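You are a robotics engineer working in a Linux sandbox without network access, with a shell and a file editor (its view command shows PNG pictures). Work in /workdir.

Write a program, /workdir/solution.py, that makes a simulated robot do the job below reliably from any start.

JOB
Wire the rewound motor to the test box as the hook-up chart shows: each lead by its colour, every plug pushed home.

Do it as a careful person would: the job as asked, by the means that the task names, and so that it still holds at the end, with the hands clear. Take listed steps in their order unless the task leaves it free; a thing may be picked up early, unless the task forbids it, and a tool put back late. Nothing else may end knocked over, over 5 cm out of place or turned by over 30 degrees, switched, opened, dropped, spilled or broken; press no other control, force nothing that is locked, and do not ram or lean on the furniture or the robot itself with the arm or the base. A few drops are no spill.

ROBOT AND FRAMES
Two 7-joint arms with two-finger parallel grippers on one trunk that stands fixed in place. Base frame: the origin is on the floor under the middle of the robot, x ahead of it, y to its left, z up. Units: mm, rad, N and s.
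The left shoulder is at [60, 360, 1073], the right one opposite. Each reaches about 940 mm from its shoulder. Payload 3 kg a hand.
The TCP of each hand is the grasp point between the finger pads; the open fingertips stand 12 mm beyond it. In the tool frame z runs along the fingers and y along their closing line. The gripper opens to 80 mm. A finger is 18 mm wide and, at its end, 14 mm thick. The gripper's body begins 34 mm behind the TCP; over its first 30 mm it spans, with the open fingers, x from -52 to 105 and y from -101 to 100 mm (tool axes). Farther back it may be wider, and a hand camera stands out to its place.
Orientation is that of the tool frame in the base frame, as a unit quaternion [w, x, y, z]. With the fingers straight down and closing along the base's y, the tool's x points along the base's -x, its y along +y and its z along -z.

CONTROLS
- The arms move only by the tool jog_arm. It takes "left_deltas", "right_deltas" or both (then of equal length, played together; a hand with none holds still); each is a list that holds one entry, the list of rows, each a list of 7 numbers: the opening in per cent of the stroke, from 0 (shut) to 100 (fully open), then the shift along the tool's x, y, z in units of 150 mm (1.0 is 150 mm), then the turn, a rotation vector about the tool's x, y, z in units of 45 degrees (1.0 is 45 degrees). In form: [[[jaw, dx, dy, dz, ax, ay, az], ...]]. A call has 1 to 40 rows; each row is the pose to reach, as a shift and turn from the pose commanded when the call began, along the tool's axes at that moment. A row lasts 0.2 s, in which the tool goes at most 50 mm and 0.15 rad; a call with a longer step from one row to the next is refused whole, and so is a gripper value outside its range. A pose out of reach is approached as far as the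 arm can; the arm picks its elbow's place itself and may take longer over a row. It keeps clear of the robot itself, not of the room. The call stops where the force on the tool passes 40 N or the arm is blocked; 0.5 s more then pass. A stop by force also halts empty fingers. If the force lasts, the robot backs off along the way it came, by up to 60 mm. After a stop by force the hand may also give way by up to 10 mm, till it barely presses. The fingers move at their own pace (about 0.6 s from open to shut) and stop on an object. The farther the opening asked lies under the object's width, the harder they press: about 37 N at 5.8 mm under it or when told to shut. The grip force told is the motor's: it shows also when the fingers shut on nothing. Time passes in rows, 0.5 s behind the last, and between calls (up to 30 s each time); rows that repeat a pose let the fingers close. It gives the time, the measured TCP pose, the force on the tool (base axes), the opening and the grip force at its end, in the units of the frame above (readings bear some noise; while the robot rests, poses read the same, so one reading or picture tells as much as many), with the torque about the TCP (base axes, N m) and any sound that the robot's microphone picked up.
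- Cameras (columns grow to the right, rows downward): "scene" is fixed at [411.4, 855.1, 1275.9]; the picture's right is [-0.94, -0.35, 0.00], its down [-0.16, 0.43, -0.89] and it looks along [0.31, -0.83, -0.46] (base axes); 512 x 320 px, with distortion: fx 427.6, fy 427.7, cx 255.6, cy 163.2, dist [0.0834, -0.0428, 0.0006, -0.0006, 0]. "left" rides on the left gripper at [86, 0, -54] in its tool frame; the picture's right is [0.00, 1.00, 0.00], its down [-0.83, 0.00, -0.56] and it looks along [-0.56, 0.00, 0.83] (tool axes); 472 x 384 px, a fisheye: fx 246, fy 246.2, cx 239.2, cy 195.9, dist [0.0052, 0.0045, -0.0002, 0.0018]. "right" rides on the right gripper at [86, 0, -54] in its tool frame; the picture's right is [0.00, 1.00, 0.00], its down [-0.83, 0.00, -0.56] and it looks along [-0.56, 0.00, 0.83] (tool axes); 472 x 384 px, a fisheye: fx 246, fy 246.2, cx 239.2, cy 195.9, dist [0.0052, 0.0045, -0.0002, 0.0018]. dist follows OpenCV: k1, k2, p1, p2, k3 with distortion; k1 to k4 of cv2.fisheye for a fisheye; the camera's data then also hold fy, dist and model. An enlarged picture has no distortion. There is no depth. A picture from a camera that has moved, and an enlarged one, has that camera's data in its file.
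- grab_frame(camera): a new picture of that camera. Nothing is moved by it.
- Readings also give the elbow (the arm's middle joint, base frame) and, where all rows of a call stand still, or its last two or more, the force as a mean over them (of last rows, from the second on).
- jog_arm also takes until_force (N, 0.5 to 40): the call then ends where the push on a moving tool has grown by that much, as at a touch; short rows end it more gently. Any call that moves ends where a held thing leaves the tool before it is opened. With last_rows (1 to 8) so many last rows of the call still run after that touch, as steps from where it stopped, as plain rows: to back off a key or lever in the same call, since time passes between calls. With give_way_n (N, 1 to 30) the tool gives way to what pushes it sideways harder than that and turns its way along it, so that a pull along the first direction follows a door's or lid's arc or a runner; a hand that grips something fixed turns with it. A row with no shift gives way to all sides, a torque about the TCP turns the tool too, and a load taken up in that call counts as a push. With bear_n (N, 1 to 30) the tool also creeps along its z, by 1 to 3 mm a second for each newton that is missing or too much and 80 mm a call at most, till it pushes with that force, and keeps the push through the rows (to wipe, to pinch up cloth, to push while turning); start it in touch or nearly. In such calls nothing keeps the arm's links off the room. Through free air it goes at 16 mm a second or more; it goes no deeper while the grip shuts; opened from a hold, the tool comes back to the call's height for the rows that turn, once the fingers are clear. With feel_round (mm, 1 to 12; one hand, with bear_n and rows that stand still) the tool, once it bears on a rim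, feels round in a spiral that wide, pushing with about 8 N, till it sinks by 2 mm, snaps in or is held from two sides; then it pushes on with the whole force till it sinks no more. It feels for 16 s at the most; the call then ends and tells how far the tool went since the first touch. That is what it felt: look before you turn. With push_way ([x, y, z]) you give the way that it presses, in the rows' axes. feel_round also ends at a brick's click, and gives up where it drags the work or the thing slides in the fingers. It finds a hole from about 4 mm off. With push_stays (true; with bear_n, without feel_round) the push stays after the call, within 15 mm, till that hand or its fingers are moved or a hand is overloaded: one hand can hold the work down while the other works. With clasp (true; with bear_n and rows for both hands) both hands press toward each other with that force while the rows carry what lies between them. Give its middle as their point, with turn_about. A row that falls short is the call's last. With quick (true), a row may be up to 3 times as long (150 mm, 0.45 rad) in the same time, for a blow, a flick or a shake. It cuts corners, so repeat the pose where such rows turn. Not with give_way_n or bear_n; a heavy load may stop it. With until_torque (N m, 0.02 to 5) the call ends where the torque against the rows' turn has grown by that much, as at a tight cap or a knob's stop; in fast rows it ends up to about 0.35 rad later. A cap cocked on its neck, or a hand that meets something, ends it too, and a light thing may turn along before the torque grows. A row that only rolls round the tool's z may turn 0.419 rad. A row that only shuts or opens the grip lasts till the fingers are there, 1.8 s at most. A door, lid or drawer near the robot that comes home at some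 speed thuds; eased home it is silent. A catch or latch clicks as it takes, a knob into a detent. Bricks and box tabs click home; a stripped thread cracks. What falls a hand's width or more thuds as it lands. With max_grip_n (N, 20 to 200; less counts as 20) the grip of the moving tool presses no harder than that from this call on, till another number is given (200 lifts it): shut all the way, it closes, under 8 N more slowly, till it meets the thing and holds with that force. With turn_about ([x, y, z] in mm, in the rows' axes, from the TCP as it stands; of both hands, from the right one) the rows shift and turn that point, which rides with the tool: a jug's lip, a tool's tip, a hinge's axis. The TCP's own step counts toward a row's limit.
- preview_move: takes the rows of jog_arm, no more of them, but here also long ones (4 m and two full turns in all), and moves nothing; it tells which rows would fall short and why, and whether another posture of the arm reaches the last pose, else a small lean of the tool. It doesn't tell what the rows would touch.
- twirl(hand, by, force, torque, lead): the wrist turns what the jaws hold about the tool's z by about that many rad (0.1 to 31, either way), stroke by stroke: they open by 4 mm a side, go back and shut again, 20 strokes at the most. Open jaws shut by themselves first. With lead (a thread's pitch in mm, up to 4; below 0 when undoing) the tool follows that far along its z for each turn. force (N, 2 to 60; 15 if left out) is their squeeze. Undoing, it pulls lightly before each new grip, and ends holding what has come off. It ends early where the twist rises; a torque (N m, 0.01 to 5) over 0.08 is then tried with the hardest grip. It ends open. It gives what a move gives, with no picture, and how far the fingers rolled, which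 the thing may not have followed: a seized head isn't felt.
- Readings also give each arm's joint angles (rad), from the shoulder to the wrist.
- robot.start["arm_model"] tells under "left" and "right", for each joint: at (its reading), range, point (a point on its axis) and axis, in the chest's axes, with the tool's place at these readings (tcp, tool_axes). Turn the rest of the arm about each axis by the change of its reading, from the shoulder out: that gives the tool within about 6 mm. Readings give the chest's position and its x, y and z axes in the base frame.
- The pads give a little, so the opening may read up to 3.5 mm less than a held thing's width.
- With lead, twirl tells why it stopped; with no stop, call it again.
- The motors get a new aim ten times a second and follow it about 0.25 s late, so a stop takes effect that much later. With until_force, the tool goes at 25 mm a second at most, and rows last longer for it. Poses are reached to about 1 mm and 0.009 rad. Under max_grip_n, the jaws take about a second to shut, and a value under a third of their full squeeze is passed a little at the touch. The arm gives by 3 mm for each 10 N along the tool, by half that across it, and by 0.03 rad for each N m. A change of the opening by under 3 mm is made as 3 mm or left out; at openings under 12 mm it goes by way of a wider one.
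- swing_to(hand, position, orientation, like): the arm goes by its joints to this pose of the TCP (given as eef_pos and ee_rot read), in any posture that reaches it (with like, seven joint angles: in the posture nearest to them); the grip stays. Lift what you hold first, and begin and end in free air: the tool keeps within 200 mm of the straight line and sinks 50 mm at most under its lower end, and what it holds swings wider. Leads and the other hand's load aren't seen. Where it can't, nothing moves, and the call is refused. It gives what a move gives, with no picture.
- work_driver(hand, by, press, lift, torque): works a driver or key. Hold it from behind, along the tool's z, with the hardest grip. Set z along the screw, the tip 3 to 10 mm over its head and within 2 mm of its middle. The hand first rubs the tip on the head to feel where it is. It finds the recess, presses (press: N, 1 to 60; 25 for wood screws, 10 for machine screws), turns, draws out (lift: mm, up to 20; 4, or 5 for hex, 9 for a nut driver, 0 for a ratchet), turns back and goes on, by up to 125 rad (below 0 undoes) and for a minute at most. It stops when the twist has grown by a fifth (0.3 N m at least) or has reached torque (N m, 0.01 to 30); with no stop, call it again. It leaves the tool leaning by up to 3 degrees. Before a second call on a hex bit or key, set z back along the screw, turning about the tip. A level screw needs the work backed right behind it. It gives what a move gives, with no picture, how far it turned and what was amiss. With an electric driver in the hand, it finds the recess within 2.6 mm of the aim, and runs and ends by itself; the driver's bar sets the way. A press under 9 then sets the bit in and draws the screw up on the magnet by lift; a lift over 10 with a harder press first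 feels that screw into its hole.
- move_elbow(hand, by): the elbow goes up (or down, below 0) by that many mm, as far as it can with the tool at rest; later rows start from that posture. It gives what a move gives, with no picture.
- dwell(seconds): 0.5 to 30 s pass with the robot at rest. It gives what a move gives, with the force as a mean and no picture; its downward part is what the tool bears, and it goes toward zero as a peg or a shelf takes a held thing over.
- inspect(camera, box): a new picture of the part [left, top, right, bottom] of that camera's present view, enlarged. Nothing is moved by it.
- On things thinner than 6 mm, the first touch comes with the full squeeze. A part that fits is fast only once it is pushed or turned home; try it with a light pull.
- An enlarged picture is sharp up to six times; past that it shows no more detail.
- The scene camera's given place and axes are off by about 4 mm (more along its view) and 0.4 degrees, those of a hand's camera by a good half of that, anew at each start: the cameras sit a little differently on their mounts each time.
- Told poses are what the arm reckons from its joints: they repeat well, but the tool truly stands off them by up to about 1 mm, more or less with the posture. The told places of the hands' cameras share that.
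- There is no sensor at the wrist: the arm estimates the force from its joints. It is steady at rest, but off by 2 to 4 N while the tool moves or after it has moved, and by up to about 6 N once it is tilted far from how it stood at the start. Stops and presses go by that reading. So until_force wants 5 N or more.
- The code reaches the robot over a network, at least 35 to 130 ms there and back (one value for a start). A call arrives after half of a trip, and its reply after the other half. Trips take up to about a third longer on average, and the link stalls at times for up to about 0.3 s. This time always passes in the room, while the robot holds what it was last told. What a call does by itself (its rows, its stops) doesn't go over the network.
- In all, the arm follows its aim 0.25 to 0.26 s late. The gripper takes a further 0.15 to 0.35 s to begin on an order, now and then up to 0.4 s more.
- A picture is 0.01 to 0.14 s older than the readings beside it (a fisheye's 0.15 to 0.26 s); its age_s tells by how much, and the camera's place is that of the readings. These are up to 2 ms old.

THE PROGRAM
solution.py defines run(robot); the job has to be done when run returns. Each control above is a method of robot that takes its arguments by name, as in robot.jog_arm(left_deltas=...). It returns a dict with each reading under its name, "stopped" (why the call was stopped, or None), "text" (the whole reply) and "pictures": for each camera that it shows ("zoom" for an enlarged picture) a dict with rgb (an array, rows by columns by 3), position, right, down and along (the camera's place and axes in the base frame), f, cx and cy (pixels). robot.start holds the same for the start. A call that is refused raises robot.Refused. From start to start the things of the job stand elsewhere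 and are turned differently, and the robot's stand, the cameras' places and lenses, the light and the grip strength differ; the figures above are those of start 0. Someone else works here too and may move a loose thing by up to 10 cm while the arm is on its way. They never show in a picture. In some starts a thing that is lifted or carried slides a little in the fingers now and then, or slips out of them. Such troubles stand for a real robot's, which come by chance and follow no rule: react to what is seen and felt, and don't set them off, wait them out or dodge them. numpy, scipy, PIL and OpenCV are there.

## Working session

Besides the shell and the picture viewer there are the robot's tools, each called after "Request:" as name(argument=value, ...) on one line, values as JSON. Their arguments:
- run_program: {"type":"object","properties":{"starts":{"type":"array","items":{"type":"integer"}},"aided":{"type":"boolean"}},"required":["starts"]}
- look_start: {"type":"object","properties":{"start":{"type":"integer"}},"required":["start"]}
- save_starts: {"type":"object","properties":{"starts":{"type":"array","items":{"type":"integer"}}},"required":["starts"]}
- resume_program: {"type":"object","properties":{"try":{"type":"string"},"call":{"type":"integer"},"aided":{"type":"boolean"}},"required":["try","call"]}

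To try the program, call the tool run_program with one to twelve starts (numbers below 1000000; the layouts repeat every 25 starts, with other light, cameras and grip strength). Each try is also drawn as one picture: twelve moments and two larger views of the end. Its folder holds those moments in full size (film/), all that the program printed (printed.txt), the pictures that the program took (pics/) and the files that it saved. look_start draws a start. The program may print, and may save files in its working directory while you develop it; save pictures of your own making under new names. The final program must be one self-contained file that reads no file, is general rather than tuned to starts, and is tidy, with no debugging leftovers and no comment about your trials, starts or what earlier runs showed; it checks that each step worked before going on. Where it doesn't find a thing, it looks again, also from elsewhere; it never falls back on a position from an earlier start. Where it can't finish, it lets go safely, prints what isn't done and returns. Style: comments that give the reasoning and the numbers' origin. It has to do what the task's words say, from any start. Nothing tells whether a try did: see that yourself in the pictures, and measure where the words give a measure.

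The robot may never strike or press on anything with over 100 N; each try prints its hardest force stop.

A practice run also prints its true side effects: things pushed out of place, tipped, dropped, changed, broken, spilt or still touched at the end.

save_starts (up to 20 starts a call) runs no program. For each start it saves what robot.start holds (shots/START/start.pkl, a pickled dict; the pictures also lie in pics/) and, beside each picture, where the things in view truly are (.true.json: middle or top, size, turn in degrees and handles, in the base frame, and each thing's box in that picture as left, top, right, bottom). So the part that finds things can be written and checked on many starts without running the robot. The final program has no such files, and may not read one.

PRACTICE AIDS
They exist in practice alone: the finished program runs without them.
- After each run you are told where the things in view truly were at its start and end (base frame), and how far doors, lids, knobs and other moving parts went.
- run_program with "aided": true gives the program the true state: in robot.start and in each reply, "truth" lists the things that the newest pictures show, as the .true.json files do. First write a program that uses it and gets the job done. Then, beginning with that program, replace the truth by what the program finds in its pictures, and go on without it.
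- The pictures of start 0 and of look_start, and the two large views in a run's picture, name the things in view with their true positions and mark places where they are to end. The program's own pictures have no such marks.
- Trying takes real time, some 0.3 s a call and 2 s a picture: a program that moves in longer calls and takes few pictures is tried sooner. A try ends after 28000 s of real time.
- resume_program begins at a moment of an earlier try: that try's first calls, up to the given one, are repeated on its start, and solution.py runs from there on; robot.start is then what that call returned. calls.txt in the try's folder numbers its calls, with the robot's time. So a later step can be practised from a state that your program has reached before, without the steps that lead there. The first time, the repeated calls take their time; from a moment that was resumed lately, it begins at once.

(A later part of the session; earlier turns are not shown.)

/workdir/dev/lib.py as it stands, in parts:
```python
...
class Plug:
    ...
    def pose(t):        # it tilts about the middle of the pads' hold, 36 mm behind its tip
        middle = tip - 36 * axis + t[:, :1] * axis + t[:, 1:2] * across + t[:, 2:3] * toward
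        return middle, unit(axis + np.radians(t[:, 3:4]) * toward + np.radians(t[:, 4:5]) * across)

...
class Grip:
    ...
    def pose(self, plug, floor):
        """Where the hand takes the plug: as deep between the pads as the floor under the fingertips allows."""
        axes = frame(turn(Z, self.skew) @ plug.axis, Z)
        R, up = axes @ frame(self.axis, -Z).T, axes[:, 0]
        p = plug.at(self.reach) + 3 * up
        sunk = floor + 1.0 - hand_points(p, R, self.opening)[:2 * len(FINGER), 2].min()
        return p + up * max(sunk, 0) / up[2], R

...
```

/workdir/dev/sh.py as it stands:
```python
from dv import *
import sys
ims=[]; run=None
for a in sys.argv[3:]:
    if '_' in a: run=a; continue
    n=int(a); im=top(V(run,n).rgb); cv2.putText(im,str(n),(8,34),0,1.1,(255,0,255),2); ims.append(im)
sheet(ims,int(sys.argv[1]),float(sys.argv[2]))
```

Request:
run_program(starts=[226,233,259,261,210,230])

```text
start 226: the program ran to its end; ended at 1362 s after 724 calls; force stops 0; side effects: none; picture: runs/070_start226/film.png
truly, at the start (base frame, mm): red test lead middle [592.0, 137.0, 722.0]; red plug middle [612.0, 34.0, 726.0], turned -164.0 degrees; red plug middle [653.0, 51.0, 726.0], turned -170.0 degrees; blue test lead middle [665.0, -480.0, 723.0]; blue plug middle [631.0, -381.0, 726.0], turned 176.0 degrees; blue plug middle [675.0, -376.0, 726.0], turned 118.0 degrees; yellow test lead middle [758.0, 171.0, 722.0]; yellow plug middle [713.0, 76.0, 726.0], turned -9.0 degrees; yellow plug middle [756.0, 66.0, 726.0], turned 159.0 degrees; black test lead middle [749.0, -466.0, 723.0]; black plug middle [737.0, -361.0, 726.0], turned 164.0 degrees; black plug middle [780.0, -366.0, 726.0], turned 4.0 degrees; green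 test lead middle [869.0, 185.0, 722.0]; green plug middle [813.0, 96.0, 726.0], turned -14.0 degrees; green plug middle [854.0, 81.0, 726.0], turned 154.0 degrees; white test lead middle [814.0, -511.0, 723.0]
truly, at the end (base frame, mm): red test lead middle [787.0, -46.0, 788.0]; red plug middle [812.0, -90.0, 772.0], turned 153.0 degrees; red plug middle [697.0, -50.0, 772.0], turned -47.0 degrees; blue test lead middle [762.0, -170.0, 847.0]; blue plug middle [812.0, -250.0, 772.0], turned 10.0 degrees; blue plug middle [697.0, -90.0, 772.0], turned -81.0 degrees; yellow test lead middle [766.0, -146.0, 847.0]; yellow plug middle [812.0, -170.0, 772.0], turned 172.0 degrees; yellow plug middle [697.0, -130.0, 772.0], turned 11.0 degrees; black test lead middle [770.0, -171.0, 836.0]; black plug middle [812.0, -130.0, 772.0], turned 8.0 degrees; black plug middle [697.0, -170.0, 772.0], turned -172.0 degrees; green test lead middle [764.0, -122.0, 839.0]; green plug middle [812.0, -50.0, 772.0], turned 169.0 degrees; green plug middle [697.0, -210.0, 772.0], turned -92.0 degrees; white test lead middle [762.0, -234.0, 859.0]
.74  0.07 -1.79] tip moved [ 0.01 -0.17  0.16] tilt [ 0.   -0.01 -1.  ] reach 43.9
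   poke 0.0 0 [ 0.14  0.46 -4.89] [ 1.5 -0.5  5.9]
   steepen 0
   press 14 0 [ 0.6   0.28 -9.96] [ 1.1 -0.7 11.1] 11.3
   press 18 0 [  0.28   0.42 -11.65] [ 2.6 -0.3 17.3] 11.3
   press 20 1 [  0.16   0.38 -13.93] [-1.5 -1.3 15.4] 11.3
    heard: snap
   press 22 2 [ -0.56   0.22 -16.52] [-2.7 -1.4 19.7] 11.3
   press 24 3 [ -0.49   0.31 -18.6 ] [-3.3 -3.  19.3] 11.3
   DATA right 0 sized [ -1.23   0.38 -20.39] touch [ -0.49   0.31 -18.6 ] leap 4.87
===== red 0 True
   picture 133 left t 1260.4
   picture 134 left t 1262.1
search red [741.79  60.76 724.5 ] [<red [741.7  60.  724.5] yaw 132 dip -0 s 0.90>]
   pick left <red [741.7  60.  724.5] yaw 132 dip -0 s 0.90> <grip -90 skew 0 open 26>
   picture 135 left t 1274.9
   close <red [740.3  58.8 724.5] yaw 131 dip -0 s 0.95>
   picture 136 left t 1277.5
   close <red [740.5  59.  724.5] yaw 131 dip -0 s 0.93>
   gripped 11.3 z 0.1 [ 0.17  1.18  0.39  1.15 -0.46  0.89 -3.37]
   prior [-38.32  -0.     7.6 ] [-1.  0.  0.]
   picture 137 left t 1296.2
   picture 138 left t 1297.9
   picture 139 left t 1299.9
   held [ 4.83 -0.45 -1.72  1.3   0.63 -0.  ] q 3.5 tip [-43.14   0.04   8.51]
   picture 140 left t 1303.0
   socket [-3.42  2.25  0.6 ] clear 0.62
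   stopped left [689.7 -53.6 800. ] stopped in row 14 (left hand): the force on the tool changed by as much as was asked; the commanded pose now lies on the row's line, as far along as the tool got [ 0.9 -2.3  0.5]
   picture 141 left t 1308.3
   held [-1.73  0.21  1.07  0.18 -0.23  0.  ] q 2.64 tip [-41.39  -0.02   7.37]
   hole touch [-0.15  0.   -0.34] tip moved [ 1.17 -0.07  1.73] tilt [ 0.  0. -1.] reach 41.5
   poke 0.0 0 [ 0.19  0.02 -3.9 ] [-1.6  0.8  3.2]
   steepen 0
   press 14 0 [  0.08  -0.1  -10.08] [ 2.1 -0.8 10.7] 11.3
   press 18 0 [ -0.06  -0.24 -11.33] [ 2.7 -1.6 16.8] 11.3
   press 20 1 [  0.03  -0.04 -11.9 ] [ 3.2 -2.  18.3] 11.3
    heard: snap
   press 22 2 [ -0.46  -0.24 -16.13] [-0.3  0.2 13.5] 11.3
   press 24 3 [ -1.3   -0.07 -19.25] [-2.9  1.4 19.4] 11.3
   DATA left 0 sized [ -1.45  -0.06 -19.59] touch [ -1.3   -0.07 -19.25] leap 4.8
   picture 142 right t 1355.8
   picture 143 right t 1357.5
check [ 0.06  0.06 -0.03  0.07 -0.11  0.2  -0.21 -0.33 -0.2  -0.46  0.22 -0.16] [-0.05 -0.17 -0.16  0.12 -0.1   0.11 -0.22 -0.33 -0.25 -0.37  0.14 -0.17] [0, 0]
All twelve plugs have snapped home.
DONE 12 [[1, 1, 1, 1, 1, 1], [1, 1, 1, 1, 1, 1]] 1359.1 1361.8

start 233: the program ran to its end; ended at 1658 s after 876 calls; force stops 0; side effects: none; picture: runs/070_start233/film.png
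truly, at the start (base frame, mm): red test lead middle [606.0, 185.0, 722.0]; red plug middle [607.0, 80.0, 726.0], turned 18.0 degrees; red plug middle [650.0, 89.0, 726.0], turned 180.0 degrees; blue test lead middle [632.0, -420.0, 723.0]; blue plug middle [635.0, -315.0, 726.0], turned 156.0 degrees; blue plug middle [677.0, -325.0, 726.0], turned 100.0 degrees; yellow test lead middle [782.0, 229.0, 724.0]; yellow plug middle [709.0, 153.0, 726.0], turned 147.0 degrees; yellow plug middle [746.0, 130.0, 726.0], turned 148.0 degrees; black test lead middle [716.0, -442.0, 723.0]; black plug middle [728.0, -338.0, 726.0], turned 151.0 degrees; black plug middle [769.0, -352.0, 726.0], turned -9.0 degrees; green test lead middle [858.0, 241.0, 724.0]; green plug middle [854.0, 137.0, 726.0], turned 10.0 degrees; green plug middle [898.0, 143.0, 726.0], turned 10.0 degrees; white test lead middle [876.0, -459.0, 723.0]
truly, at the end (base frame, mm): red test lead middle [788.0, 11.0, 792.0]; red plug middle [812.0, -40.0, 772.0], turned 167.0 degrees; red plug middle [697.0, 0.0, 772.0], turned -38.0 degrees; blue test lead middle [777.0, -110.0, 820.0]; blue plug middle [812.0, -200.0, 772.0], turned 19.0 degrees; blue plug middle [697.0, -40.0, 772.0], turned -82.0 degrees; yellow test lead middle [793.0, -62.0, 817.0]; yellow plug middle [812.0, -120.0, 772.0], turned -167.0 degrees; yellow plug middle [697.0, -80.0, 772.0], turned 39.0 degrees; black test lead middle [790.0, -136.0, 816.0]; black plug middle [812.0, -80.0, 772.0], turned 26.0 degrees; black plug middle [697.0, -120.0, 772.0], turned 170.0 degrees; green test lead middle [776.0, -74.0, 819.0]; green plug middle [812.0, 0.0, 772.0], turned 168.0 degrees; green plug middle [697.0, -160.0, 772.0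], turned -150.0 degrees; white test lead middle [787.0, -203.0, 789.0]
0.    0.23  0.01] q 3.55 tip [-39.48  -0.48   4.33]
   hole touch [-0.74 -0.05 -1.77] tip moved [ 0.04 -0.    0.14] tilt [ 0. -0. -1.] reach 40.1
   poke 0.0 0 [ 0.05 -0.08 -4.38] [-2.6 -1.6  4.4]
   steepen 0
   press 14 0 [  0.07  -0.11 -10.75] [-3.5  0.2 10.6] 11.2
   press 18 0 [ -0.16  -0.13 -13.6 ] [-3.  -0.3 14.6] 11.2
    heard: snap
   press 20 1 [ -0.26  -0.06 -16.1 ] [-3.8 -0.  17.8] 11.2
   press 22 2 [ -0.68  -0.03 -16.27] [-3.8  0.2 24.1] 11.2
   DATA right 0 sized [ -1.42  -0.08 -18.04] touch [ -0.68  -0.03 -16.27] leap 5.35
===== red 0 True
   picture 170 left t 1558.0
   picture 171 left t 1559.7
search red [719.71 139.69 724.7 ] [<red [724.1 127.8 724.7] yaw 140 dip -0 s 0.90>]
   pick left <red [724.1 127.8 724.7] yaw 140 dip -0 s 0.90> <grip -90 skew 0 open 26>
   picture 172 left t 1571.7
   close <red [723.2 126.7 724.7] yaw 140 dip -0 s 0.97>
   picture 173 left t 1574.4
   close <red [723.5 127.1 724.7] yaw 140 dip -0 s 0.94>
   gripped 10.9 z 0.3 [ 0.09  1.03  0.3   1.43 -0.39  0.74 -3.3 ]
   prior [-39.22   0.     7.73] [-1.  0. -0.]
   picture 174 left t 1593.4
   picture 175 left t 1595.2
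   picture 176 left t 1597.2
   held [ 0.41 -0.39  3.92  1.62  0.15  0.  ] q 3.56 tip [-39.61   0.34   2.79]
   picture 177 left t 1600.3
   socket [ 5.09 -2.27  5.59] clear 0.7
   stopped left [689.6  -4.6 800.2] stopped in row 15 (left hand): the force on the tool changed by as much as was asked; the commanded pose now lies on the row's line, as far along as the tool got [-0.2  0.3  0.7]
   picture 178 left t 1605.4
   held [-4.19 -0.12  2.06  0.12 -0.25 -0.  ] q 2.59 tip [-35.36   0.62   0.79]
   hole touch [0.22 0.01 0.58] tip moved [2.11 0.28 4.2 ] tilt [ 0.  0. -1.] reach 41.5
   poke 0.0 0 [ 0.39 -0.17 -3.88] [ 0.3 -0.5  4. ]
   steepen 0
   press 14 0 [  0.19   0.33 -10.06] [-0.6 -0.3 11.1] 10.9
   press 18 0 [  0.29   0.17 -11.35] [ 0.8 -0.8 17.2] 10.9
   press 20 1 [  0.19   0.17 -13.05] [ 0.  -0.4 17. ] 10.9
    heard: snap
   press 22 2 [ -0.01   0.13 -15.85] [-2.2 -0.3 15.9] 10.9
   press 24 3 [ -1.31   0.03 -16.92] [-3.8  0.2 21.6] 10.9
   DATA left 0 sized [ -1.08   0.04 -16.34] touch [ -1.31   0.03 -16.92] leap 4.49
   picture 179 left t 1650.7
   picture 180 left t 1652.5
check [ 0.1   0.07 -0.09  0.18 -0.15  0.09 -0.17 -0.24 -0.04 -0.36 -0.1  -0.18] [ 0.05  0.04  0.03  0.11 -0.1   0.02 -0.2  -0.31 -0.01 -0.45  0.24 -0.18] [0, 0]
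All twelve plugs have snapped home.
DONE 12 [[1, 1, 1, 1, 1, 1], [1, 1, 1, 1, 1, 1]] 1657.4 1658.3

start 259: the program ran to its end; ended at 1743 s after 917 calls; force stops 0; side effects: none; picture: runs/070_start259/film.png
truly, at the start (base frame, mm): red test lead middle [693.0, 185.0, 722.0]; red plug middle [622.0, 106.0, 726.0], turned 2.0 degrees; red plug middle [660.0, 85.0, 726.0], turned 123.0 degrees; blue test lead middle [666.0, -407.0, 723.0]; blue plug middle [617.0, -314.0, 726.0], turned -175.0 degrees; blue plug middle [659.0, -302.0, 726.0], turned 127.0 degrees; yellow test lead middle [759.0, 246.0, 724.0]; yellow plug middle [732.0, 145.0, 726.0], turned -15.0 degrees; yellow plug middle [775.0, 141.0, 726.0], turned 1.0 degrees; black test lead middle [749.0, -403.0, 723.0]; black plug middle [735.0, -299.0, 726.0], turned 165.0 degrees; black plug middle [778.0, -302.0, 726.0], turned 5.0 degrees; green test lead middle [827.0, 213.0, 722.0]; green plug middle [828.0, 107.0, 726.0], turned 20.0 degrees; green plug middle [871.0, 118.0, 726.0], turned -178.0 degrees; white test lead middle [825.0, -411.0, 723.0]
truly, at the end (base frame, mm): red test lead middle [786.0, 5.0, 788.0]; red plug middle [812.0, -40.0, 772.0], turned 161.0 degrees; red plug middle [697.0, 0.0, 772.0], turned -49.0 degrees; blue test lead middle [775.0, -111.0, 829.0]; blue plug middle [812.0, -200.0, 772.0], turned 20.0 degrees; blue plug middle [697.0, -40.0, 772.0], turned -79.0 degrees; yellow test lead middle [772.0, -62.0, 793.0]; yellow plug middle [697.0, -80.0, 772.0], turned 150.0 degrees; yellow plug middle [812.0, -120.0, 772.0], turned 133.0 degrees; black test lead middle [799.0, -125.0, 807.0]; black plug middle [812.0, -80.0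, 772.0], turned 16.0 degrees; black plug middle [697.0, -120.0, 772.0], turned -173.0 degrees; green test lead middle [773.0, -85.0, 832.0]; green plug middle [812.0, 0.0, 772.0], turned 166.0 degrees; green plug middle [697.0, -160.0, 772.0], turned -91.0 degrees; white test lead middle [765.0, -189.0, 859.0]
le touch [-1.21 -0.01 -2.82] tip moved [-0.    0.27  0.1 ] tilt [-0.  0. -1.] reach 39.3
   poke 0.0 0 [-0.23  0.19 -4.18] [-0.7 -0.   4.7]
   steepen 0
   press 14 0 [ -0.43   0.19 -10.56] [ 0.1 -0.9 12.4] 10.8
   press 18 0 [ -0.34   0.04 -11.45] [-0.4 -0.8 17.1] 10.8
   press 20 1 [ -0.44   0.03 -11.53] [ 1.3 -0.3 23.5] 10.8
   press 22 2 [ -0.54   0.03 -11.83] [-0.2 -0.9 19. ] 10.8
    heard: snap
   press 24 3 [ -1.14   0.05 -16.13] [-6.6 -1.9 13.3] 10.8
   press 26 4 [ -2.86  -0.05 -17.27] [-3.7 -1.  27.7] 10.8
   DATA right 0 sized [ -4.06  -0.06 -20.09] touch [ -2.86  -0.05 -17.27] leap 4.6
===== red 0 True
   picture 166 left t 1646.0
   picture 167 left t 1647.4
search red [741.28 105.67 724.7 ] [<red [740.9 105.6 724.7] yaw 136 dip -0 s 0.92>]
   pick left <red [740.9 105.6 724.7] yaw 136 dip -0 s 0.92> <grip -90 skew 0 open 26>
   picture 168 left t 1659.1
   close <red [741.2 105.9 724.7] yaw 136 dip -0 s 0.95>
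   picture 169 left t 1661.7
   close <red [742.  106.8 724.7] yaw 136 dip -0 s 0.92>
   gripped 11.0 z 0.0 [ 0.13  1.1   0.31  1.28 -0.38  0.82 -3.37]
   prior [-38.51   0.     7.4 ] [-1. -0. -0.]
   picture 170 left t 1680.3
   picture 171 left t 1682.0
   picture 172 left t 1683.9
   held [8.65 1.79 1.17 1.58 0.14 0.  ] q 3.1 tip [-47.15  -1.86   5.2 ]
   picture 173 left t 1686.7
   socket [-0.68 -2.16 -0.12] clear 0.66
   stopped left [688.9  -4.6 802.8] stopped in row 15 (left hand): the force on the tool changed by as much as was asked; the commanded pose now lies on the row's line, as far along as the tool got [ 6.9  2.7 -2.2]
   picture 174 left t 1692.1
   held [-0.05  0.03  0.57  0.18 -0.02  0.  ] q 2.26 tip [-47.08  -1.86   4.52]
   hole touch [-1.1  -0.08 -2.71] tip moved [0.68 0.01 0.05] tilt [ 0.  0. -1.] reach 44.1
   poke 0.0 0 [ 0.33  0.09 -4.28] [-0.7  1.   4. ]
   steepen 0
   press 14 0 [  0.34  -0.07 -11.63] [-0.1  1.3 10.4] 11.0
   press 18 0 [ -0.13   0.04 -14.02] [-2.4  1.1 14.3] 11.2
    heard: snap
   press 20 1 [ -0.19  -0.07 -16.21] [-2.4  2.5 17.3] 11.2
   press 22 2 [ -0.33   0.06 -16.2 ] [ 0.3  0.8 23.6] 11.2
   DATA left 0 sized [ -1.42  -0.02 -18.91] touch [ -0.33   0.06 -16.2 ] leap 4.58
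   picture 175 right t 1735.8
   picture 176 right t 1737.5
check [ 0.05  0.09 -0.04  0.09 -0.04  0.19 -0.22 -0.45  0.07 -0.51 -0.14 -0.18] [-0.14 -0.16 -0.23  0.12 -0.02  0.16 -0.22 -0.45 -0.03 -0.45  0.04 -0.19] [0, 0]
All twelve plugs have snapped home.
DONE 12 [[1, 1, 1, 1, 1, 1], [1, 1, 1, 1, 1, 1]] 1738.9 1742.7

start 261: the program ran to its end; ended at 1354 s after 747 calls; force stops 0; side effects: none; picture: runs/070_start261/film.png
truly, at the start (base frame, mm): red test lead middle [658.0, 232.0, 723.0]; red plug middle [616.0, 132.0, 726.0], turned -8.0 degrees; red plug middle [658.0, 131.0, 726.0], turned 145.0 degrees; blue test lead middle [608.0, -467.0, 723.0]; blue plug middle [616.0, -362.0, 726.0], turned 152.0 degrees; blue plug middle [658.0, -375.0, 726.0], turned 96.0 degrees; yellow test lead middle [735.0, 208.0, 722.0]; yellow plug middle [709.0, 106.0, 726.0], turned 4.0 degrees; yellow plug middle [753.0, 104.0, 726.0], turned 168.0 degrees; black test lead middle [731.0, -425.0, 723.0]; black plug middle [719.0, -321.0, 726.0], turned 164.0 degrees; black plug middle [763.0, -325.0, 726.0], turned 3.0 degrees; green test lead middle [752.0, 281.0, 724.0]; green plug middle [741.0, 174.0, 726.0], turned 2.0 degrees; green plug middle [790.0, 183.0, 726.0], turned 10.0 degrees; white test lead middle [875.0, -412.0, 723.0]
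truly, at the end (base frame, mm): red test lead middle [779.0, 10.0, 780.0]; red plug middle [812.0, -40.0, 772.0], turned 160.0 degrees; red plug middle [697.0, 0.0, 772.0], turned -152.0 degrees; blue test lead middle [778.0, -111.0, 836.0]; blue plug middle [812.0, -200.0, 772.0], turned 19.0 degrees; blue plug middle [697.0, -40.0, 772.0], turned -81.0 degrees; yellow test lead middle [782.0, -65.0, 833.0]; yellow plug middle [812.0, -120.0, 772.0], turned -172.0 degrees; yellow plug middle [697.0, -80.0, 772.0], turned 10.0 degrees; black test lead middle [775.0, -127.0, 835.0]; black plug middle [812.0, -80.0, 772.0], turned 20.0 degrees; black plug middle [697.0, -120.0, 772.0], turned 179.0 degrees; green test lead middle [781.0, -97.0, 838.0]; green plug middle [697.0, -160.0, 772.0], turned 137.0 degrees; green plug middle [812.0, 0.0, 772.0], turned 152.0 degrees; white test lead middle [786.0, -203.0, 789.0]
]
   picture 136 right t 1224.4
   held [ 0.24  0.17 -0.13 -0.02 -0.35 -0.  ] q 2.6 tip [-42.4    0.47   2.41]
   hole touch [-0.51 -0.   -1.3 ] tip moved [-0.14  0.05 -0.24] tilt [-0.    0.01 -1.  ] reach 43.3
   poke 0.0 0 [ 0.23  0.11 -4.57] [-2.  -2.1  3.8]
   steepen 0
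   press 14 0 [  0.05  -0.01 -11.55] [-0.4 -1.5 10.7] 11.3
    heard: snap
   press 18 0 [ -0.21   0.22 -14.45] [-3.5 -1.4 13.8] 11.3
   press 20 1 [ -0.22   0.   -16.03] [-3.1 -2.1 23.8] 11.3
   press 22 2 [ -0.11   0.06 -16.05] [-5.  -2.4 18.2] 11.3
   DATA right 0 sized [ -0.61   0.05 -17.35] touch [ -0.11   0.06 -16.05] leap 5.78
===== red 0 True
   picture 137 left t 1270.0
   picture 138 left t 1271.7
search red [696.77 113.85 724.8 ] [<red [696.6 109.3 724.8] yaw -160 dip -0 s 0.85>, <red [716.4 117.2 724.8] yaw 29 dip -0 s 0.71>]
   pick left <red [696.6 109.3 724.8] yaw -160 dip -0 s 0.85> <grip -90 skew 0 open 26>
   picture 139 left t 1281.1
   close <red [698.1 104.8 728.8] yaw -161 dip 15 s 0.87>
   picture 140 left t 1283.4
   close <red [697.6 106.3 728.8] yaw -161 dip 15 s 0.95>
   gripped 11.0 z -0.2 [ 0.54  0.9  -0.17  1.71 -0.15  0.35 -2.23]
   prior [-38.88  -0.     3.22] [-1.  0. -0.]
   picture 141 left t 1299.6
   picture 142 left t 1301.3
   picture 143 left t 1303.2
   held [ 2.51 -1.47  0.24  1.99  0.08 -0.  ] q 3.46 tip [-41.36   1.44   1.74]
   picture 144 left t 1306.2
   socket [0.63 0.75 3.05] clear 0.7
   stopped left [693.1  -2.8 799.8] stopped in row 16 (left hand): the force on the tool changed by as much as was asked; the commanded pose now lies on the row's line, as far along as the tool got [3.1 2.6 2.1]
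   picture 145 left t 1311.3
   held [-0.14  0.07 -0.21 -0.05  0.24 -0.  ] q 2.66 tip [-41.23   1.22   1.99]
   hole touch [-1.29  0.04 -3.19] tip moved [-0.24 -0.22  0.14] tilt [-0. -0. -1.] reach 41.0
   poke 0.0 0 [-0.05 -0.14 -4.57] [-2.5  2.8  1. ]
   steepen 0
   press 14 0 [  0.01   0.17 -11.93] [-2.6  2.7  9.6] 11.0
    heard: snap
   press 18 0 [ -0.11   0.1  -15.42] [-2.8  2.3 12. ] 11.0
   press 20 1 [ -0.11   0.22 -15.82] [-1.1  2.1 20.7] 11.0
   DATA left 0 sized [ -1.4    0.26 -19.01] touch [ -0.11   0.22 -15.82] leap 6.88
   picture 146 left t 1346.1
   picture 147 left t 1347.5
check [ 0.07  0.01  0.01  0.17 -0.13  0.15 -0.13 -0.34 -0.15 -0.19  0.03 -0.11] [-0.   -0.05 -0.03  0.11 -0.04  0.14 -0.15 -0.33  0.1  -0.22  0.   -0.16] [0, 0]
All twelve plugs have snapped home.
DONE 12 [[1, 1, 1, 1, 1, 1], [1, 1, 1, 1, 1, 1]] 1353.1 1354.0

start 210: the program ran to its end; ended at 1235 s after 670 calls; force stops 0; side effects: none; picture: runs/070_start210/film.png
truly, at the start (base frame, mm): red test lead middle [536.0, 134.0, 722.0]; red plug middle [572.0, 35.0, 726.0], turned -149.0 degrees; red plug middle [609.0, 58.0, 726.0], turned -149.0 degrees; blue test lead middle [599.0, -460.0, 723.0]; blue plug middle [562.0, -361.0, 726.0], turned 173.0 degrees; blue plug middle [605.0, -356.0, 726.0], turned 176.0 degrees; yellow test lead middle [744.0, 129.0, 722.0]; yellow plug middle [674.0, 51.0, 726.0], turned -24.0 degrees; yellow plug middle [712.0, 29.0, 726.0], turned 136.0 degrees; black test lead middle [650.0, -487.0, 724.0]; black plug middle [651.0, -382.0, 726.0], turned 170.0 degrees; black plug middle [694.0, -390.0, 726.0], turned 166.0 degrees; green test lead middle [816.0, 220.0, 723.0]; green plug middle [750.0,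 137.0, 726.0], turned -159.0 degrees; green plug middle [790.0, 118.0, 726.0], turned 125.0 degrees; white test lead middle [750.0, -496.0, 723.0]
truly, at the end (base frame, mm): red test lead middle [744.0, -35.0, 807.0]; red plug middle [647.0, -50.0, 772.0], turned 134.0 degrees; red plug middle [762.0, -90.0, 772.0], turned 152.0 degrees; blue test lead middle [718.0, -168.0, 842.0]; blue plug middle [762.0, -250.0, 772.0], turned 13.0 degrees; blue plug middle [647.0, -90.0, 772.0], turned -92.0 degrees; yellow test lead middle [719.0, -143.0, 849.0]; yellow plug middle [762.0, -170.0, 772.0], turned 169.0 degrees; yellow plug middle [647.0, -130.0, 772.0], turned -42.0 degrees; black test lead middle [722.0, -159.0, 835.0]; black plug middle [762.0, -130.0, 772.0], turned 8.0 degrees; black plug middle [647.0, -170.0, 772.0], turned 176.0 degrees; green test lead middle [729.0, -149.0, 840.0]; green plug middle [647.0, -210.0, 772.0], turned 135.0 degrees; green plug middle [762.0, -50.0, 772.0], turned 151.0 degrees; white test lead middle [711.0, -234.0, 859.0]
.27 -0.18  0.01] q 2.68 tip [-38.73   0.43   7.19]
   hole touch [-0.48 -0.01 -1.05] tip moved [-1.45  0.05 -2.21] tilt [-0.  0. -1.] reach 39.6
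   poke 0.0 0 [-0.   -0.23 -4.48] [-2.1 -1.   1.9]
   steepen 0
   press 14 0 [ -0.32  -0.34 -11.43] [-1.3  0.7 11.9] 11.3
   press 18 0 [ -0.22  -0.24 -13.63] [-1.2 -3.1 15. ] 11.3
    heard: snap
   press 20 1 [ -0.53  -0.24 -16.11] [-1.6 -0.9 18.7] 11.3
   press 22 2 [ -0.94  -0.2  -18.08] [-4.7 -2.1 17.2] 11.3
   DATA right 0 sized [ -1.41  -0.21 -19.13] touch [ -0.94  -0.2  -18.08] leap 4.68
===== red 0 True
   picture 121 left t 1135.9
   picture 122 left t 1137.6
search red [697.44 111.24 725.2 ] [<red [725.6  89.5 725.2] yaw 130 dip -0 s 0.92>]
   pick left <red [725.6  89.5 725.2] yaw 130 dip -0 s 0.92> <grip -90 skew 0 open 26>
   picture 123 left t 1149.6
   close <red [726.2  89.9 725.2] yaw 130 dip -0 s 0.94>
   picture 124 left t 1152.2
   close <red [726.6  90.3 725.2] yaw 130 dip -0 s 0.96>
   gripped 11.3 z -0.3 [ 0.1   1.09  0.38  1.33 -0.47  0.81 -3.39]
   prior [-38.59  -0.     7.27] [-1.  0.  0.]
   picture 125 left t 1170.5
   picture 126 left t 1172.3
   picture 127 left t 1174.2
   held [-2.33 -0.94  1.19  1.14  0.14  0.01] q 3.79 tip [-36.26   0.87   5.36]
   picture 128 left t 1177.4
   socket [2.36 0.35 5.93] clear 0.72
   stopped left [639.7 -54.4 798.5] stopped in row 15 (left hand): the force on the tool changed by as much as was asked; the commanded pose now lies on the row's line, as far along as the tool got [-1.3  1.4  2.8]
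   picture 129 left t 1182.5
   held [-0.36 -0.2   0.03 -0.13 -0.23  0.02] q 2.47 tip [-35.9    1.22   5.42]
   hole touch [-1.03  0.02 -2.44] tip moved [-0.05  0.35  0.36] tilt [-0.  0. -1.] reach 39.3
   poke 0.0 0 [ 0.34  0.25 -3.98] [-1.6  0.9  5.6]
   steepen 0
   press 14 0 [ 0.24  0.2  -9.73] [-0.8  1.4  9.8] 11.3
   press 18 0 [  0.03   0.14 -11.21] [ 0.7  1.7 15.6] 11.3
   press 20 1 [  0.03   0.24 -14.11] [-2.9  1.6 18.7] 11.3
    heard: snap
   press 22 2 [ -0.26   0.06 -16.41] [-2.4  1.7 17.6] 11.3
   press 24 3 [ -0.97   0.5  -17.07] [-4.9  3.9 21.8] 11.3
   DATA left 0 sized [ -1.99   0.53 -19.51] touch [ -0.97   0.5  -17.07] leap 5.2
   picture 130 left t 1227.1
   picture 131 left t 1228.7
check [-0.06 -0.22 -0.33  0.27 -0.13  0.15 -0.21 -0.31 -0.2  -0.39 -0.2  -0.24] [-0.08 -0.18 -0.2   0.08 -0.3   0.13 -0.25 -0.45  0.11 -0.29 -0.06 -0.27] [0, 0]
All twelve plugs have snapped home.
DONE 12 [[1, 1, 1, 1, 1, 1], [1, 1, 1, 1, 1, 1]] 1234.3 1235.2

start 230: the program ran to its end; ended at 1318 s after 712 calls; force stops 0; side effects: none; picture: runs/070_start230/film.png
truly, at the start (base frame, mm): red test lead middle [608.0, 188.0, 722.0]; red plug middle [563.0, 93.0, 726.0], turned -7.0 degrees; red plug middle [606.0, 83.0, 726.0], turned 155.0 degrees; blue test lead middle [563.0, -463.0, 723.0]; blue plug middle [576.0, -358.0, 726.0], turned 151.0 degrees; blue plug middle [617.0, -373.0, 726.0], turned 93.0 degrees; yellow test lead middle [726.0, 227.0, 722.0]; yellow plug middle [678.0, 134.0, 726.0], turned -11.0 degrees; yellow plug middle [720.0, 122.0, 726.0], turned 160.0 degrees; black test lead middle [711.0, -428.0, 723.0]; black plug middle [669.0, -331.0, 726.0], turned -179.0 degrees; black plug middle [712.0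, -322.0, 726.0], turned 20.0 degrees; green test lead middle [801.0, 191.0, 722.0]; green plug middle [825.0, 88.0, 726.0], turned 36.0 degrees; green plug middle [864.0, 107.0, 726.0], turned -164.0 degrees; white test lead middle [799.0, -447.0, 723.0]
truly, at the end (base frame, mm): red test lead middle [738.0, 6.0, 788.0]; red plug middle [762.0, -40.0, 772.0], turned 168.0 degrees; red plug middle [647.0, 0.0, 772.0], turned -60.0 degrees; blue test lead middle [726.0, -117.0, 837.0]; blue plug middle [762.0, -200.0, 772.0], turned 13.0 degrees; blue plug middle [647.0, -40.0, 772.0], turned -85.0 degrees; yellow test lead middle [729.0, -66.0, 830.0]; yellow plug middle [762.0, -120.0, 772.0], turned 164.0 degrees; yellow plug middle [647.0, -80.0, 772.0], turned 10.0 degrees; black test lead middle [734.0, -132.0, 822.0]; black plug middle [762.0, -80.0, 772.0], turned 10.0 degrees; black plug middle [647.0, -120.0, 772.0], turned -168.0 degrees; green test lead middle [726.0, -88.0, 837.0]; green plug middle [762.0, 0.0, 772.0], turned 160.0 degrees; green plug middle [647.0, -160.0, 772.0], turned -93.0 degrees; white test lead middle [738.0, -203.0, 788.0]
0.22] tilt [-0.  0. -1.] reach 43.3
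   poke 0.0 0 [-0.    0.94 -4.16] [-3.1 -2.3  6.5]
   steepen 0
   press 14 0 [ -0.     0.42 -10.57] [-1.8 -1.9  9.9] 11.0
   press 18 0 [ -0.04   0.52 -11.85] [-0.9 -1.8 20.3] 11.0
   press 20 1 [ -1.04   0.62 -13.15] [-4.1 -2.  16.2] 11.0
    heard: snap
   press 22 2 [ -0.94   0.52 -16.25] [-4.  -2.5 15.7] 11.0
   press 24 3 [ -2.11   0.42 -17.72] [-6.7 -1.5 23.9] 11.0
   DATA right 0 sized [ -3.04   0.5  -20.27] touch [ -2.11   0.42 -17.72] leap 4.4
===== red 0 True
   picture 129 left t 1214.0
   picture 130 left t 1215.7
search red [691.77 110.64 725.1 ] [<red [692.  110.  725.1] yaw 132 dip -0 s 0.94>]
   pick left <red [692.  110.  725.1] yaw 132 dip -0 s 0.94> <grip -90 skew 0 open 26>
   picture 131 left t 1227.6
   close <red [691.8 109.9 725.1] yaw 132 dip -0 s 0.98>
   picture 132 left t 1230.2
   close <red [692.1 110.1 725.1] yaw 132 dip -0 s 0.95>
   gripped 11.2 z -0.4 [ 0.09  0.97  0.33  1.55 -0.44  0.69 -3.35]
   prior [-38.71   0.     7.17] [-1. -0.  0.]
   picture 133 left t 1248.8
   picture 134 left t 1251.2
   picture 135 left t 1253.2
   held [-0.38 -0.53  1.43  1.04  0.51  0.01] q 3.4 tip [-38.33   0.23   5.09]
   picture 136 left t 1256.2
   socket [1.68 2.93 3.68] clear 0.7
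   stopped left [640.1  -4.3 798.6] stopped in row 14 (left hand): the force on the tool changed by as much as was asked; the commanded pose now lies on the row's line, as far along as the tool got [1.8 1.3 3.3]
   picture 137 left t 1261.3
   held [-0.78 -0.3   0.44  0.07 -0.05  0.01] q 2.38 tip [-37.54   0.56   4.61]
   hole touch [-0.66  0.03 -1.65] tip moved [0.49 0.33 0.78] tilt [ 0.  0. -1.] reach 39.5
   poke 0.0 0 [ 0.34  0.11 -4.17] [-0.8  0.3  6.1]
   steepen 0
   press 14 0 [ 0.33 -0.18 -9.94] [ 0.7 -3.5 12.3] 11.2
   press 18 0 [  0.02   0.12 -10.71] [ 0.1 -3.3 17.5] 11.2
   press 20 1 [  0.12  -0.08 -11.81] [ 1.6 -2.7 20.6] 11.2
   press 22 2 [  0.12  -0.09 -12.01] [ 1.2 -2.7 20.3] 11.2
    heard: snap
   press 24 3 [ -0.58   0.02 -15.61] [-1.7 -1.5 15.6] 11.2
   press 26 4 [ -1.2    0.12 -16.84] [-2.7 -2.2 24.3] 11.2
   DATA left 0 sized [ -1.86   0.15 -18.49] touch [ -1.2    0.12 -16.84] leap 3.8
   picture 138 left t 1310.8
   picture 139 left t 1312.5
check [-0.26 -0.17 -0.3   0.06  0.05  0.07 -0.35 -0.67 -0.16 -0.27 -0.14 -0.23] [-0.24 -0.17 -0.3   0.08 -0.06  0.08 -0.35 -0.62 -0.06 -0.57 -0.04 -0.28] [0, 0]
All twelve plugs have snapped home.
DONE 12 [[1, 1, 1, 1, 1, 1], [1, 1, 1, 1, 1, 1]] 1317.2 1318.0
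```

```bash
cd /workdir/dev; cat > ev.sh <<'E'
for d in /workdir/runs/$1_*; do echo "== $(basename $d)"; W=400 ./lg2.sh $(basename $d) | grep -E "!|sweep|draw|clear 0\.[0-4]|misses [3-9]" | grep -v -E "check|DONE" | sed 's/ | s \[.*| IN/ IN/' | cut -c1-200; done
E
chmod +x ev.sh; ./ev.sh 070
```

```text
== 070_start210
[9] black 1 False IN right clear 0.62 misses 5 press 20 err [0.11 0.59 -16.18] leap 5.56 reach 43.1 | 
== 070_start226
[83] green 1 False IN left clear 0.74 misses 3 press 24 err [1.56 0.1 -19.07] leap 5.78 reach 49.8 | 
== 070_start230
[9] black 1 False IN right clear 0.39,0.57 misses 0 press 22 err [0.31 0.77 -15.76] leap 5.65 reach 40.1 | 
[61] white 1 False IN right clear 0.45,0.58 misses 0 press 24 err [0.73 0.03 -16.19] leap 5.21 reach 40.3 | 
[73] green 1 False IN left clear 0.61 misses 3 press 22 err [-0.08 0.21 -16.12] leap 5.48 reach 43.6 | 
[84] blue 1 False IN right clear 0.48,0.58 misses 0 press 24 err [0.29 0.16 -15.46] leap 4.48 reach 38.9 | 
    [123] ! heard: pop sweep [0. 12. 2.] [0. -50. 2.] | IN right clear 0.7 misses 0 press 24 err [-2.11 0.42 -17.72] leap 4.4 reach 43.3 | 
== 070_start233
    [53] ! heard: pop sweep [0. 12. 2.] [0. -50. 2.] | IN right clear 0.64 misses 0 press 22 err [-0. -0.11 -16.25] leap 5.45 reach 42.2 | 
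[58] red 1 False IN left clear 0.64 misses 3 press 24 err [-0.74 -0. -16.59] leap 4.8 reach 44.7 | 
    [98] ! With the green lead, something lies under the fingers beside the green plug. 
[98] green 1 False | s [] | s [] | s [] | s [] | s [] | s [] | s [] | s [<[769 29 720] yaw 40 s 0.93>, <[801 51 720] yaw 30 s 0.80>, <[787 23 760] yaw 70 s 0.71>, <[745 7 720] yaw 50 s 0.61>, <[771 -3
== 070_start259
    [43] ! lay again yellow 
    [43] ! heard: pop rest <yellow [723 91 724] yaw 132 s 1.00> way 112 lean 15.0 | IN right clear 0.83 misses 0 press 24 err [1.69 -0.17 -16.18] leap 5.8 reach 47.3 | 
    [58] ! With the yellow lead, something lies under the fingers beside the yellow plug. 
    [81] ! heard: pop sweep [-0. 12. 2.] [-0. -50. 2.] | IN right clear 0.63 misses 0 press 26 err [-2.2 -0.72 -16.76] leap 4.23 reach 38.9 | 
[86] red 1 False IN left clear 0.42,0.41,0.23,0.52 misses 0 press 24 err [0.67 0.27 -16.33] leap 4.87 reach 43.4 | 
    [160] ! heard: pop sweep [0. 12. 2.] [0. -50. 2.] | IN right clear 0.63 misses 0 press 26 err [-2.86 -0.05 -17.27] leap 4.6 reach 39.3 | 
== 070_start261
[9] black 1 False IN right clear 0.63 misses 3 press 20 err [-0.64 -0.59 -15.74] leap 6.74 reach 40.4 | 
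```

```bash
cd /workdir/runs; cat > ../dev/show.sh <<'E'
awk -v a=$2 -v b=$3 '/picture/{n=$2} n>=a && n<=b && !/picture/' /workdir/runs/$1/printed.txt | sed 's/  */ /g; s/stopped in row.*hand)://; s/the commanded pose.*got//' | cut -c1-${4:-170}
E
chmod +x ../dev/show.sh; for a in "070_start230 123" "070_start233 53" "070_start259 81" "070_start259 160"; do set -- $a; ../dev/show.sh $1 $2 $2 | grep -E "press [0-9]|heard: snap|DATA" | awk '{if($1=="press") printf "%s:%s@%s ", $2, $(NF-4), $(NF-1); else if ($1=="DATA") print "leap",$NF; else printf "SNAP "}' ; done; for a in "070_start230 123" "070_start259 81"; do set -- $a; ../dev/show.sh $1 $2 $2 | grep -E "press|heard|DATA"; done;  ../dev/show.sh 070_start233 94 122 260 | grep -v -E "press|held|socket|miss|prior"
```

```text
14:-11.36]@13.5] 18:-12.16]@18.7] SNAP 20:-14.56]@11.9] 22:-16.34]@23.8] 24:-16.73]@23.] leap 3.2
14:-10.86]@15.1] 18:-11.24]@17.9] SNAP 20:[-5.@] 22:-15.73]@21.9] 24:-15.83]@24.1] leap 3.5
14:[-0.8@] 18:[@18.2] 20:[@20.3] SNAP 22:-14.74]@13.8] 24:]@22.3] 26:[@26.1] leap 3.41
14:-10.45]@12.1] 18:[@18.3] 20:-12.24]@20.5] SNAP 22:-14.45]@14.7] 24:-16.24]@24.1] 26:]@23.6] leap 2.71
 press 14 0 [ -0.39 0.15 -11.36] [-1.8 0.8 13.5] 11.0
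 press 18 0 [ -0.29 -0.05 -12.16] [-1.6 1.4 18.7] 11.0
 heard: snap
 press 20 1 [ -0.69 0.34 -14.56] [-5.3 3.1 11.9] 11.0
 press 22 2 [ -1.59 0.15 -16.34] [-2.8 0.8 23.8] 11.0
 press 24 3 [ -1.91 0.15 -16.73] [-5. 1. 23.] 11.0
 DATA right 0 sized [ -2.69 0.2 -18.82] touch [ -1.91 0.15 -16.73] leap 3.2
 heard: pop
 press -12 0 [ 0.28 0.04 -4.41] [-1.5 0.6 -2.3] 11.0
 press -17 1 [-1.44 -0.66 4.5 ] [-1.2 1.7 -1.8] 11.0
 press 14 0 [ 0.24 -0.31 -10.25] [-0.8 0.8 13. ] 11.2
 press 18 0 [ -0.07 -0.3 -11.33] [ 1.5 1.4 18.2] 11.2
 press 20 1 [ -0.07 -0.26 -11.83] [ 2.3 1.8 20.3] 11.2
 heard: snap
 press 22 2 [ 0.04 0.04 -14.74] [-1.1 1. 13.8] 11.2
 press 24 3 [ -0.97 -0.11 -16.3 ] [-1.3 -0.1 22.3] 11.2
 press 26 4 [ -1.42 -0.11 -16.48] [ 0.5 0.8 26.1] 11.2
 DATA right 0 sized [ -2.32 -0.14 -18.55] touch [ -1.42 -0.11 -16.48] leap 3.41
 press -12 0 [ 0.55 -0.01 -13.63] [ -5.7 -2.2 -18.3] 11.2
 press -17 1 [ 0.65 0. -13.53] [ -4.4 -1.5 -15.6] 11.2
 heard: pop
 press -21 2 [ 0.5 -0.3 -3.61] [ 0.7 0.3 -0.9] 11.2
 press -25 3 [-2.9 -1. 11.19] [-0.5 -0.1 0.1] 11.2
search green [ 757.55 -622.66 718.7 ] []
search green [877.56 143.19 724.7 ] [<green [789.5 41.3 720.7] yaw 30 dip -0 s 0.94>, <green [763.5 23.3 720.7] yaw 40 dip -0 s 0.90>, <green [785.5 7.3 760.7] yaw 80 dip -0 s 0.78>, <green [815.5 57.3 720.7] yaw 30 dip -0 s 0.66>, <green [837.5 97.3 720.7] ya
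 pick left <green [785.5 7.3 760.7] yaw -100 dip 0 s 0.78> <grip 65 skew 0 open 21>
 close <green [776.1 13.7 760.7] yaw -124 dip -0 s 0.71>
 close <green [777.8 12.6 760.7] yaw -122 dip -0 s 0.90>
With the green lead, something lies under the fingers beside the green plug.
===== green 1 False
search green [789.55 41.3 720.7 ] []
search green [757.55 157.34 718.7 ] []
search green [877.55 -72.66 718.7 ] []
search green [ 727.55 -102.66 718.7 ] []
search green [757.55 417.34 718.7 ] []
search green [ 757.55 -362.66 718.7 ] []
search green [ 757.55 -622.66 718.7 ] []
search green [789.55 41.3 720.7 ] [<green [769.5 29.3 720.7] yaw 40 dip -0 s 0.93>, <green [801.5 51.3 720.7] yaw 30 dip -0 s 0.80>, <green [787.5 23.3 760.7] yaw 70 dip -0 s 0.71>, <green [745.5 7.3 720.7] yaw 50 dip -0 s 0.61>, <green [771.5 -38.7 720.7] yaw
 pick left <green [787.5 23.3 760.7] yaw -110 dip 0 s 0.71> <grip 65 skew 15 open 26>
 close <green [783.8 26.9 760.7] yaw -134 dip -0 s 0.92>
 close <green [786.3 25.7 760.7] yaw -116 dip -0 s 0.90>
 gripped 1.9 z 0.17 [0.17 1.29 0.37 0.86 0.1 0.98 1.59]
 draw out [667.55 137.34 724.7 ]
===== green 1 False
search green [667.55 137.34 724.7 ] [<green [668.3 211.7 724.7] yaw -92 dip -0 s 0.94>]
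 pick left <green [668.3 211.7 724.7] yaw -92 dip -0 s 0.94> <grip 44 skew 0 open 26>
 close <green [667.5 211.7 724.7] yaw -92 dip -0 s 0.99>
 close <green [668. 211.7 724.7] yaw -92 dip -0 s 0.99>
 gripped 10.9 z 0.24 [0.01 0.85 0.05 1.76 1.1 0.89 0.7 ]
 rest <green [797.3 146. 724.7] yaw 116 dip -0 s 1.00> way 96.0 lean 0.0
 trailed [ 0.15 0.67 -1.21] [ 0.65 1.01 -0.2 1.52 0.17 -0.09 0.1 ]
```

```bash
cd /workdir/dev && python3 sh.py 3 0.7 070_start233 95 97 98 99 100 113
```

```text
(no output)
```

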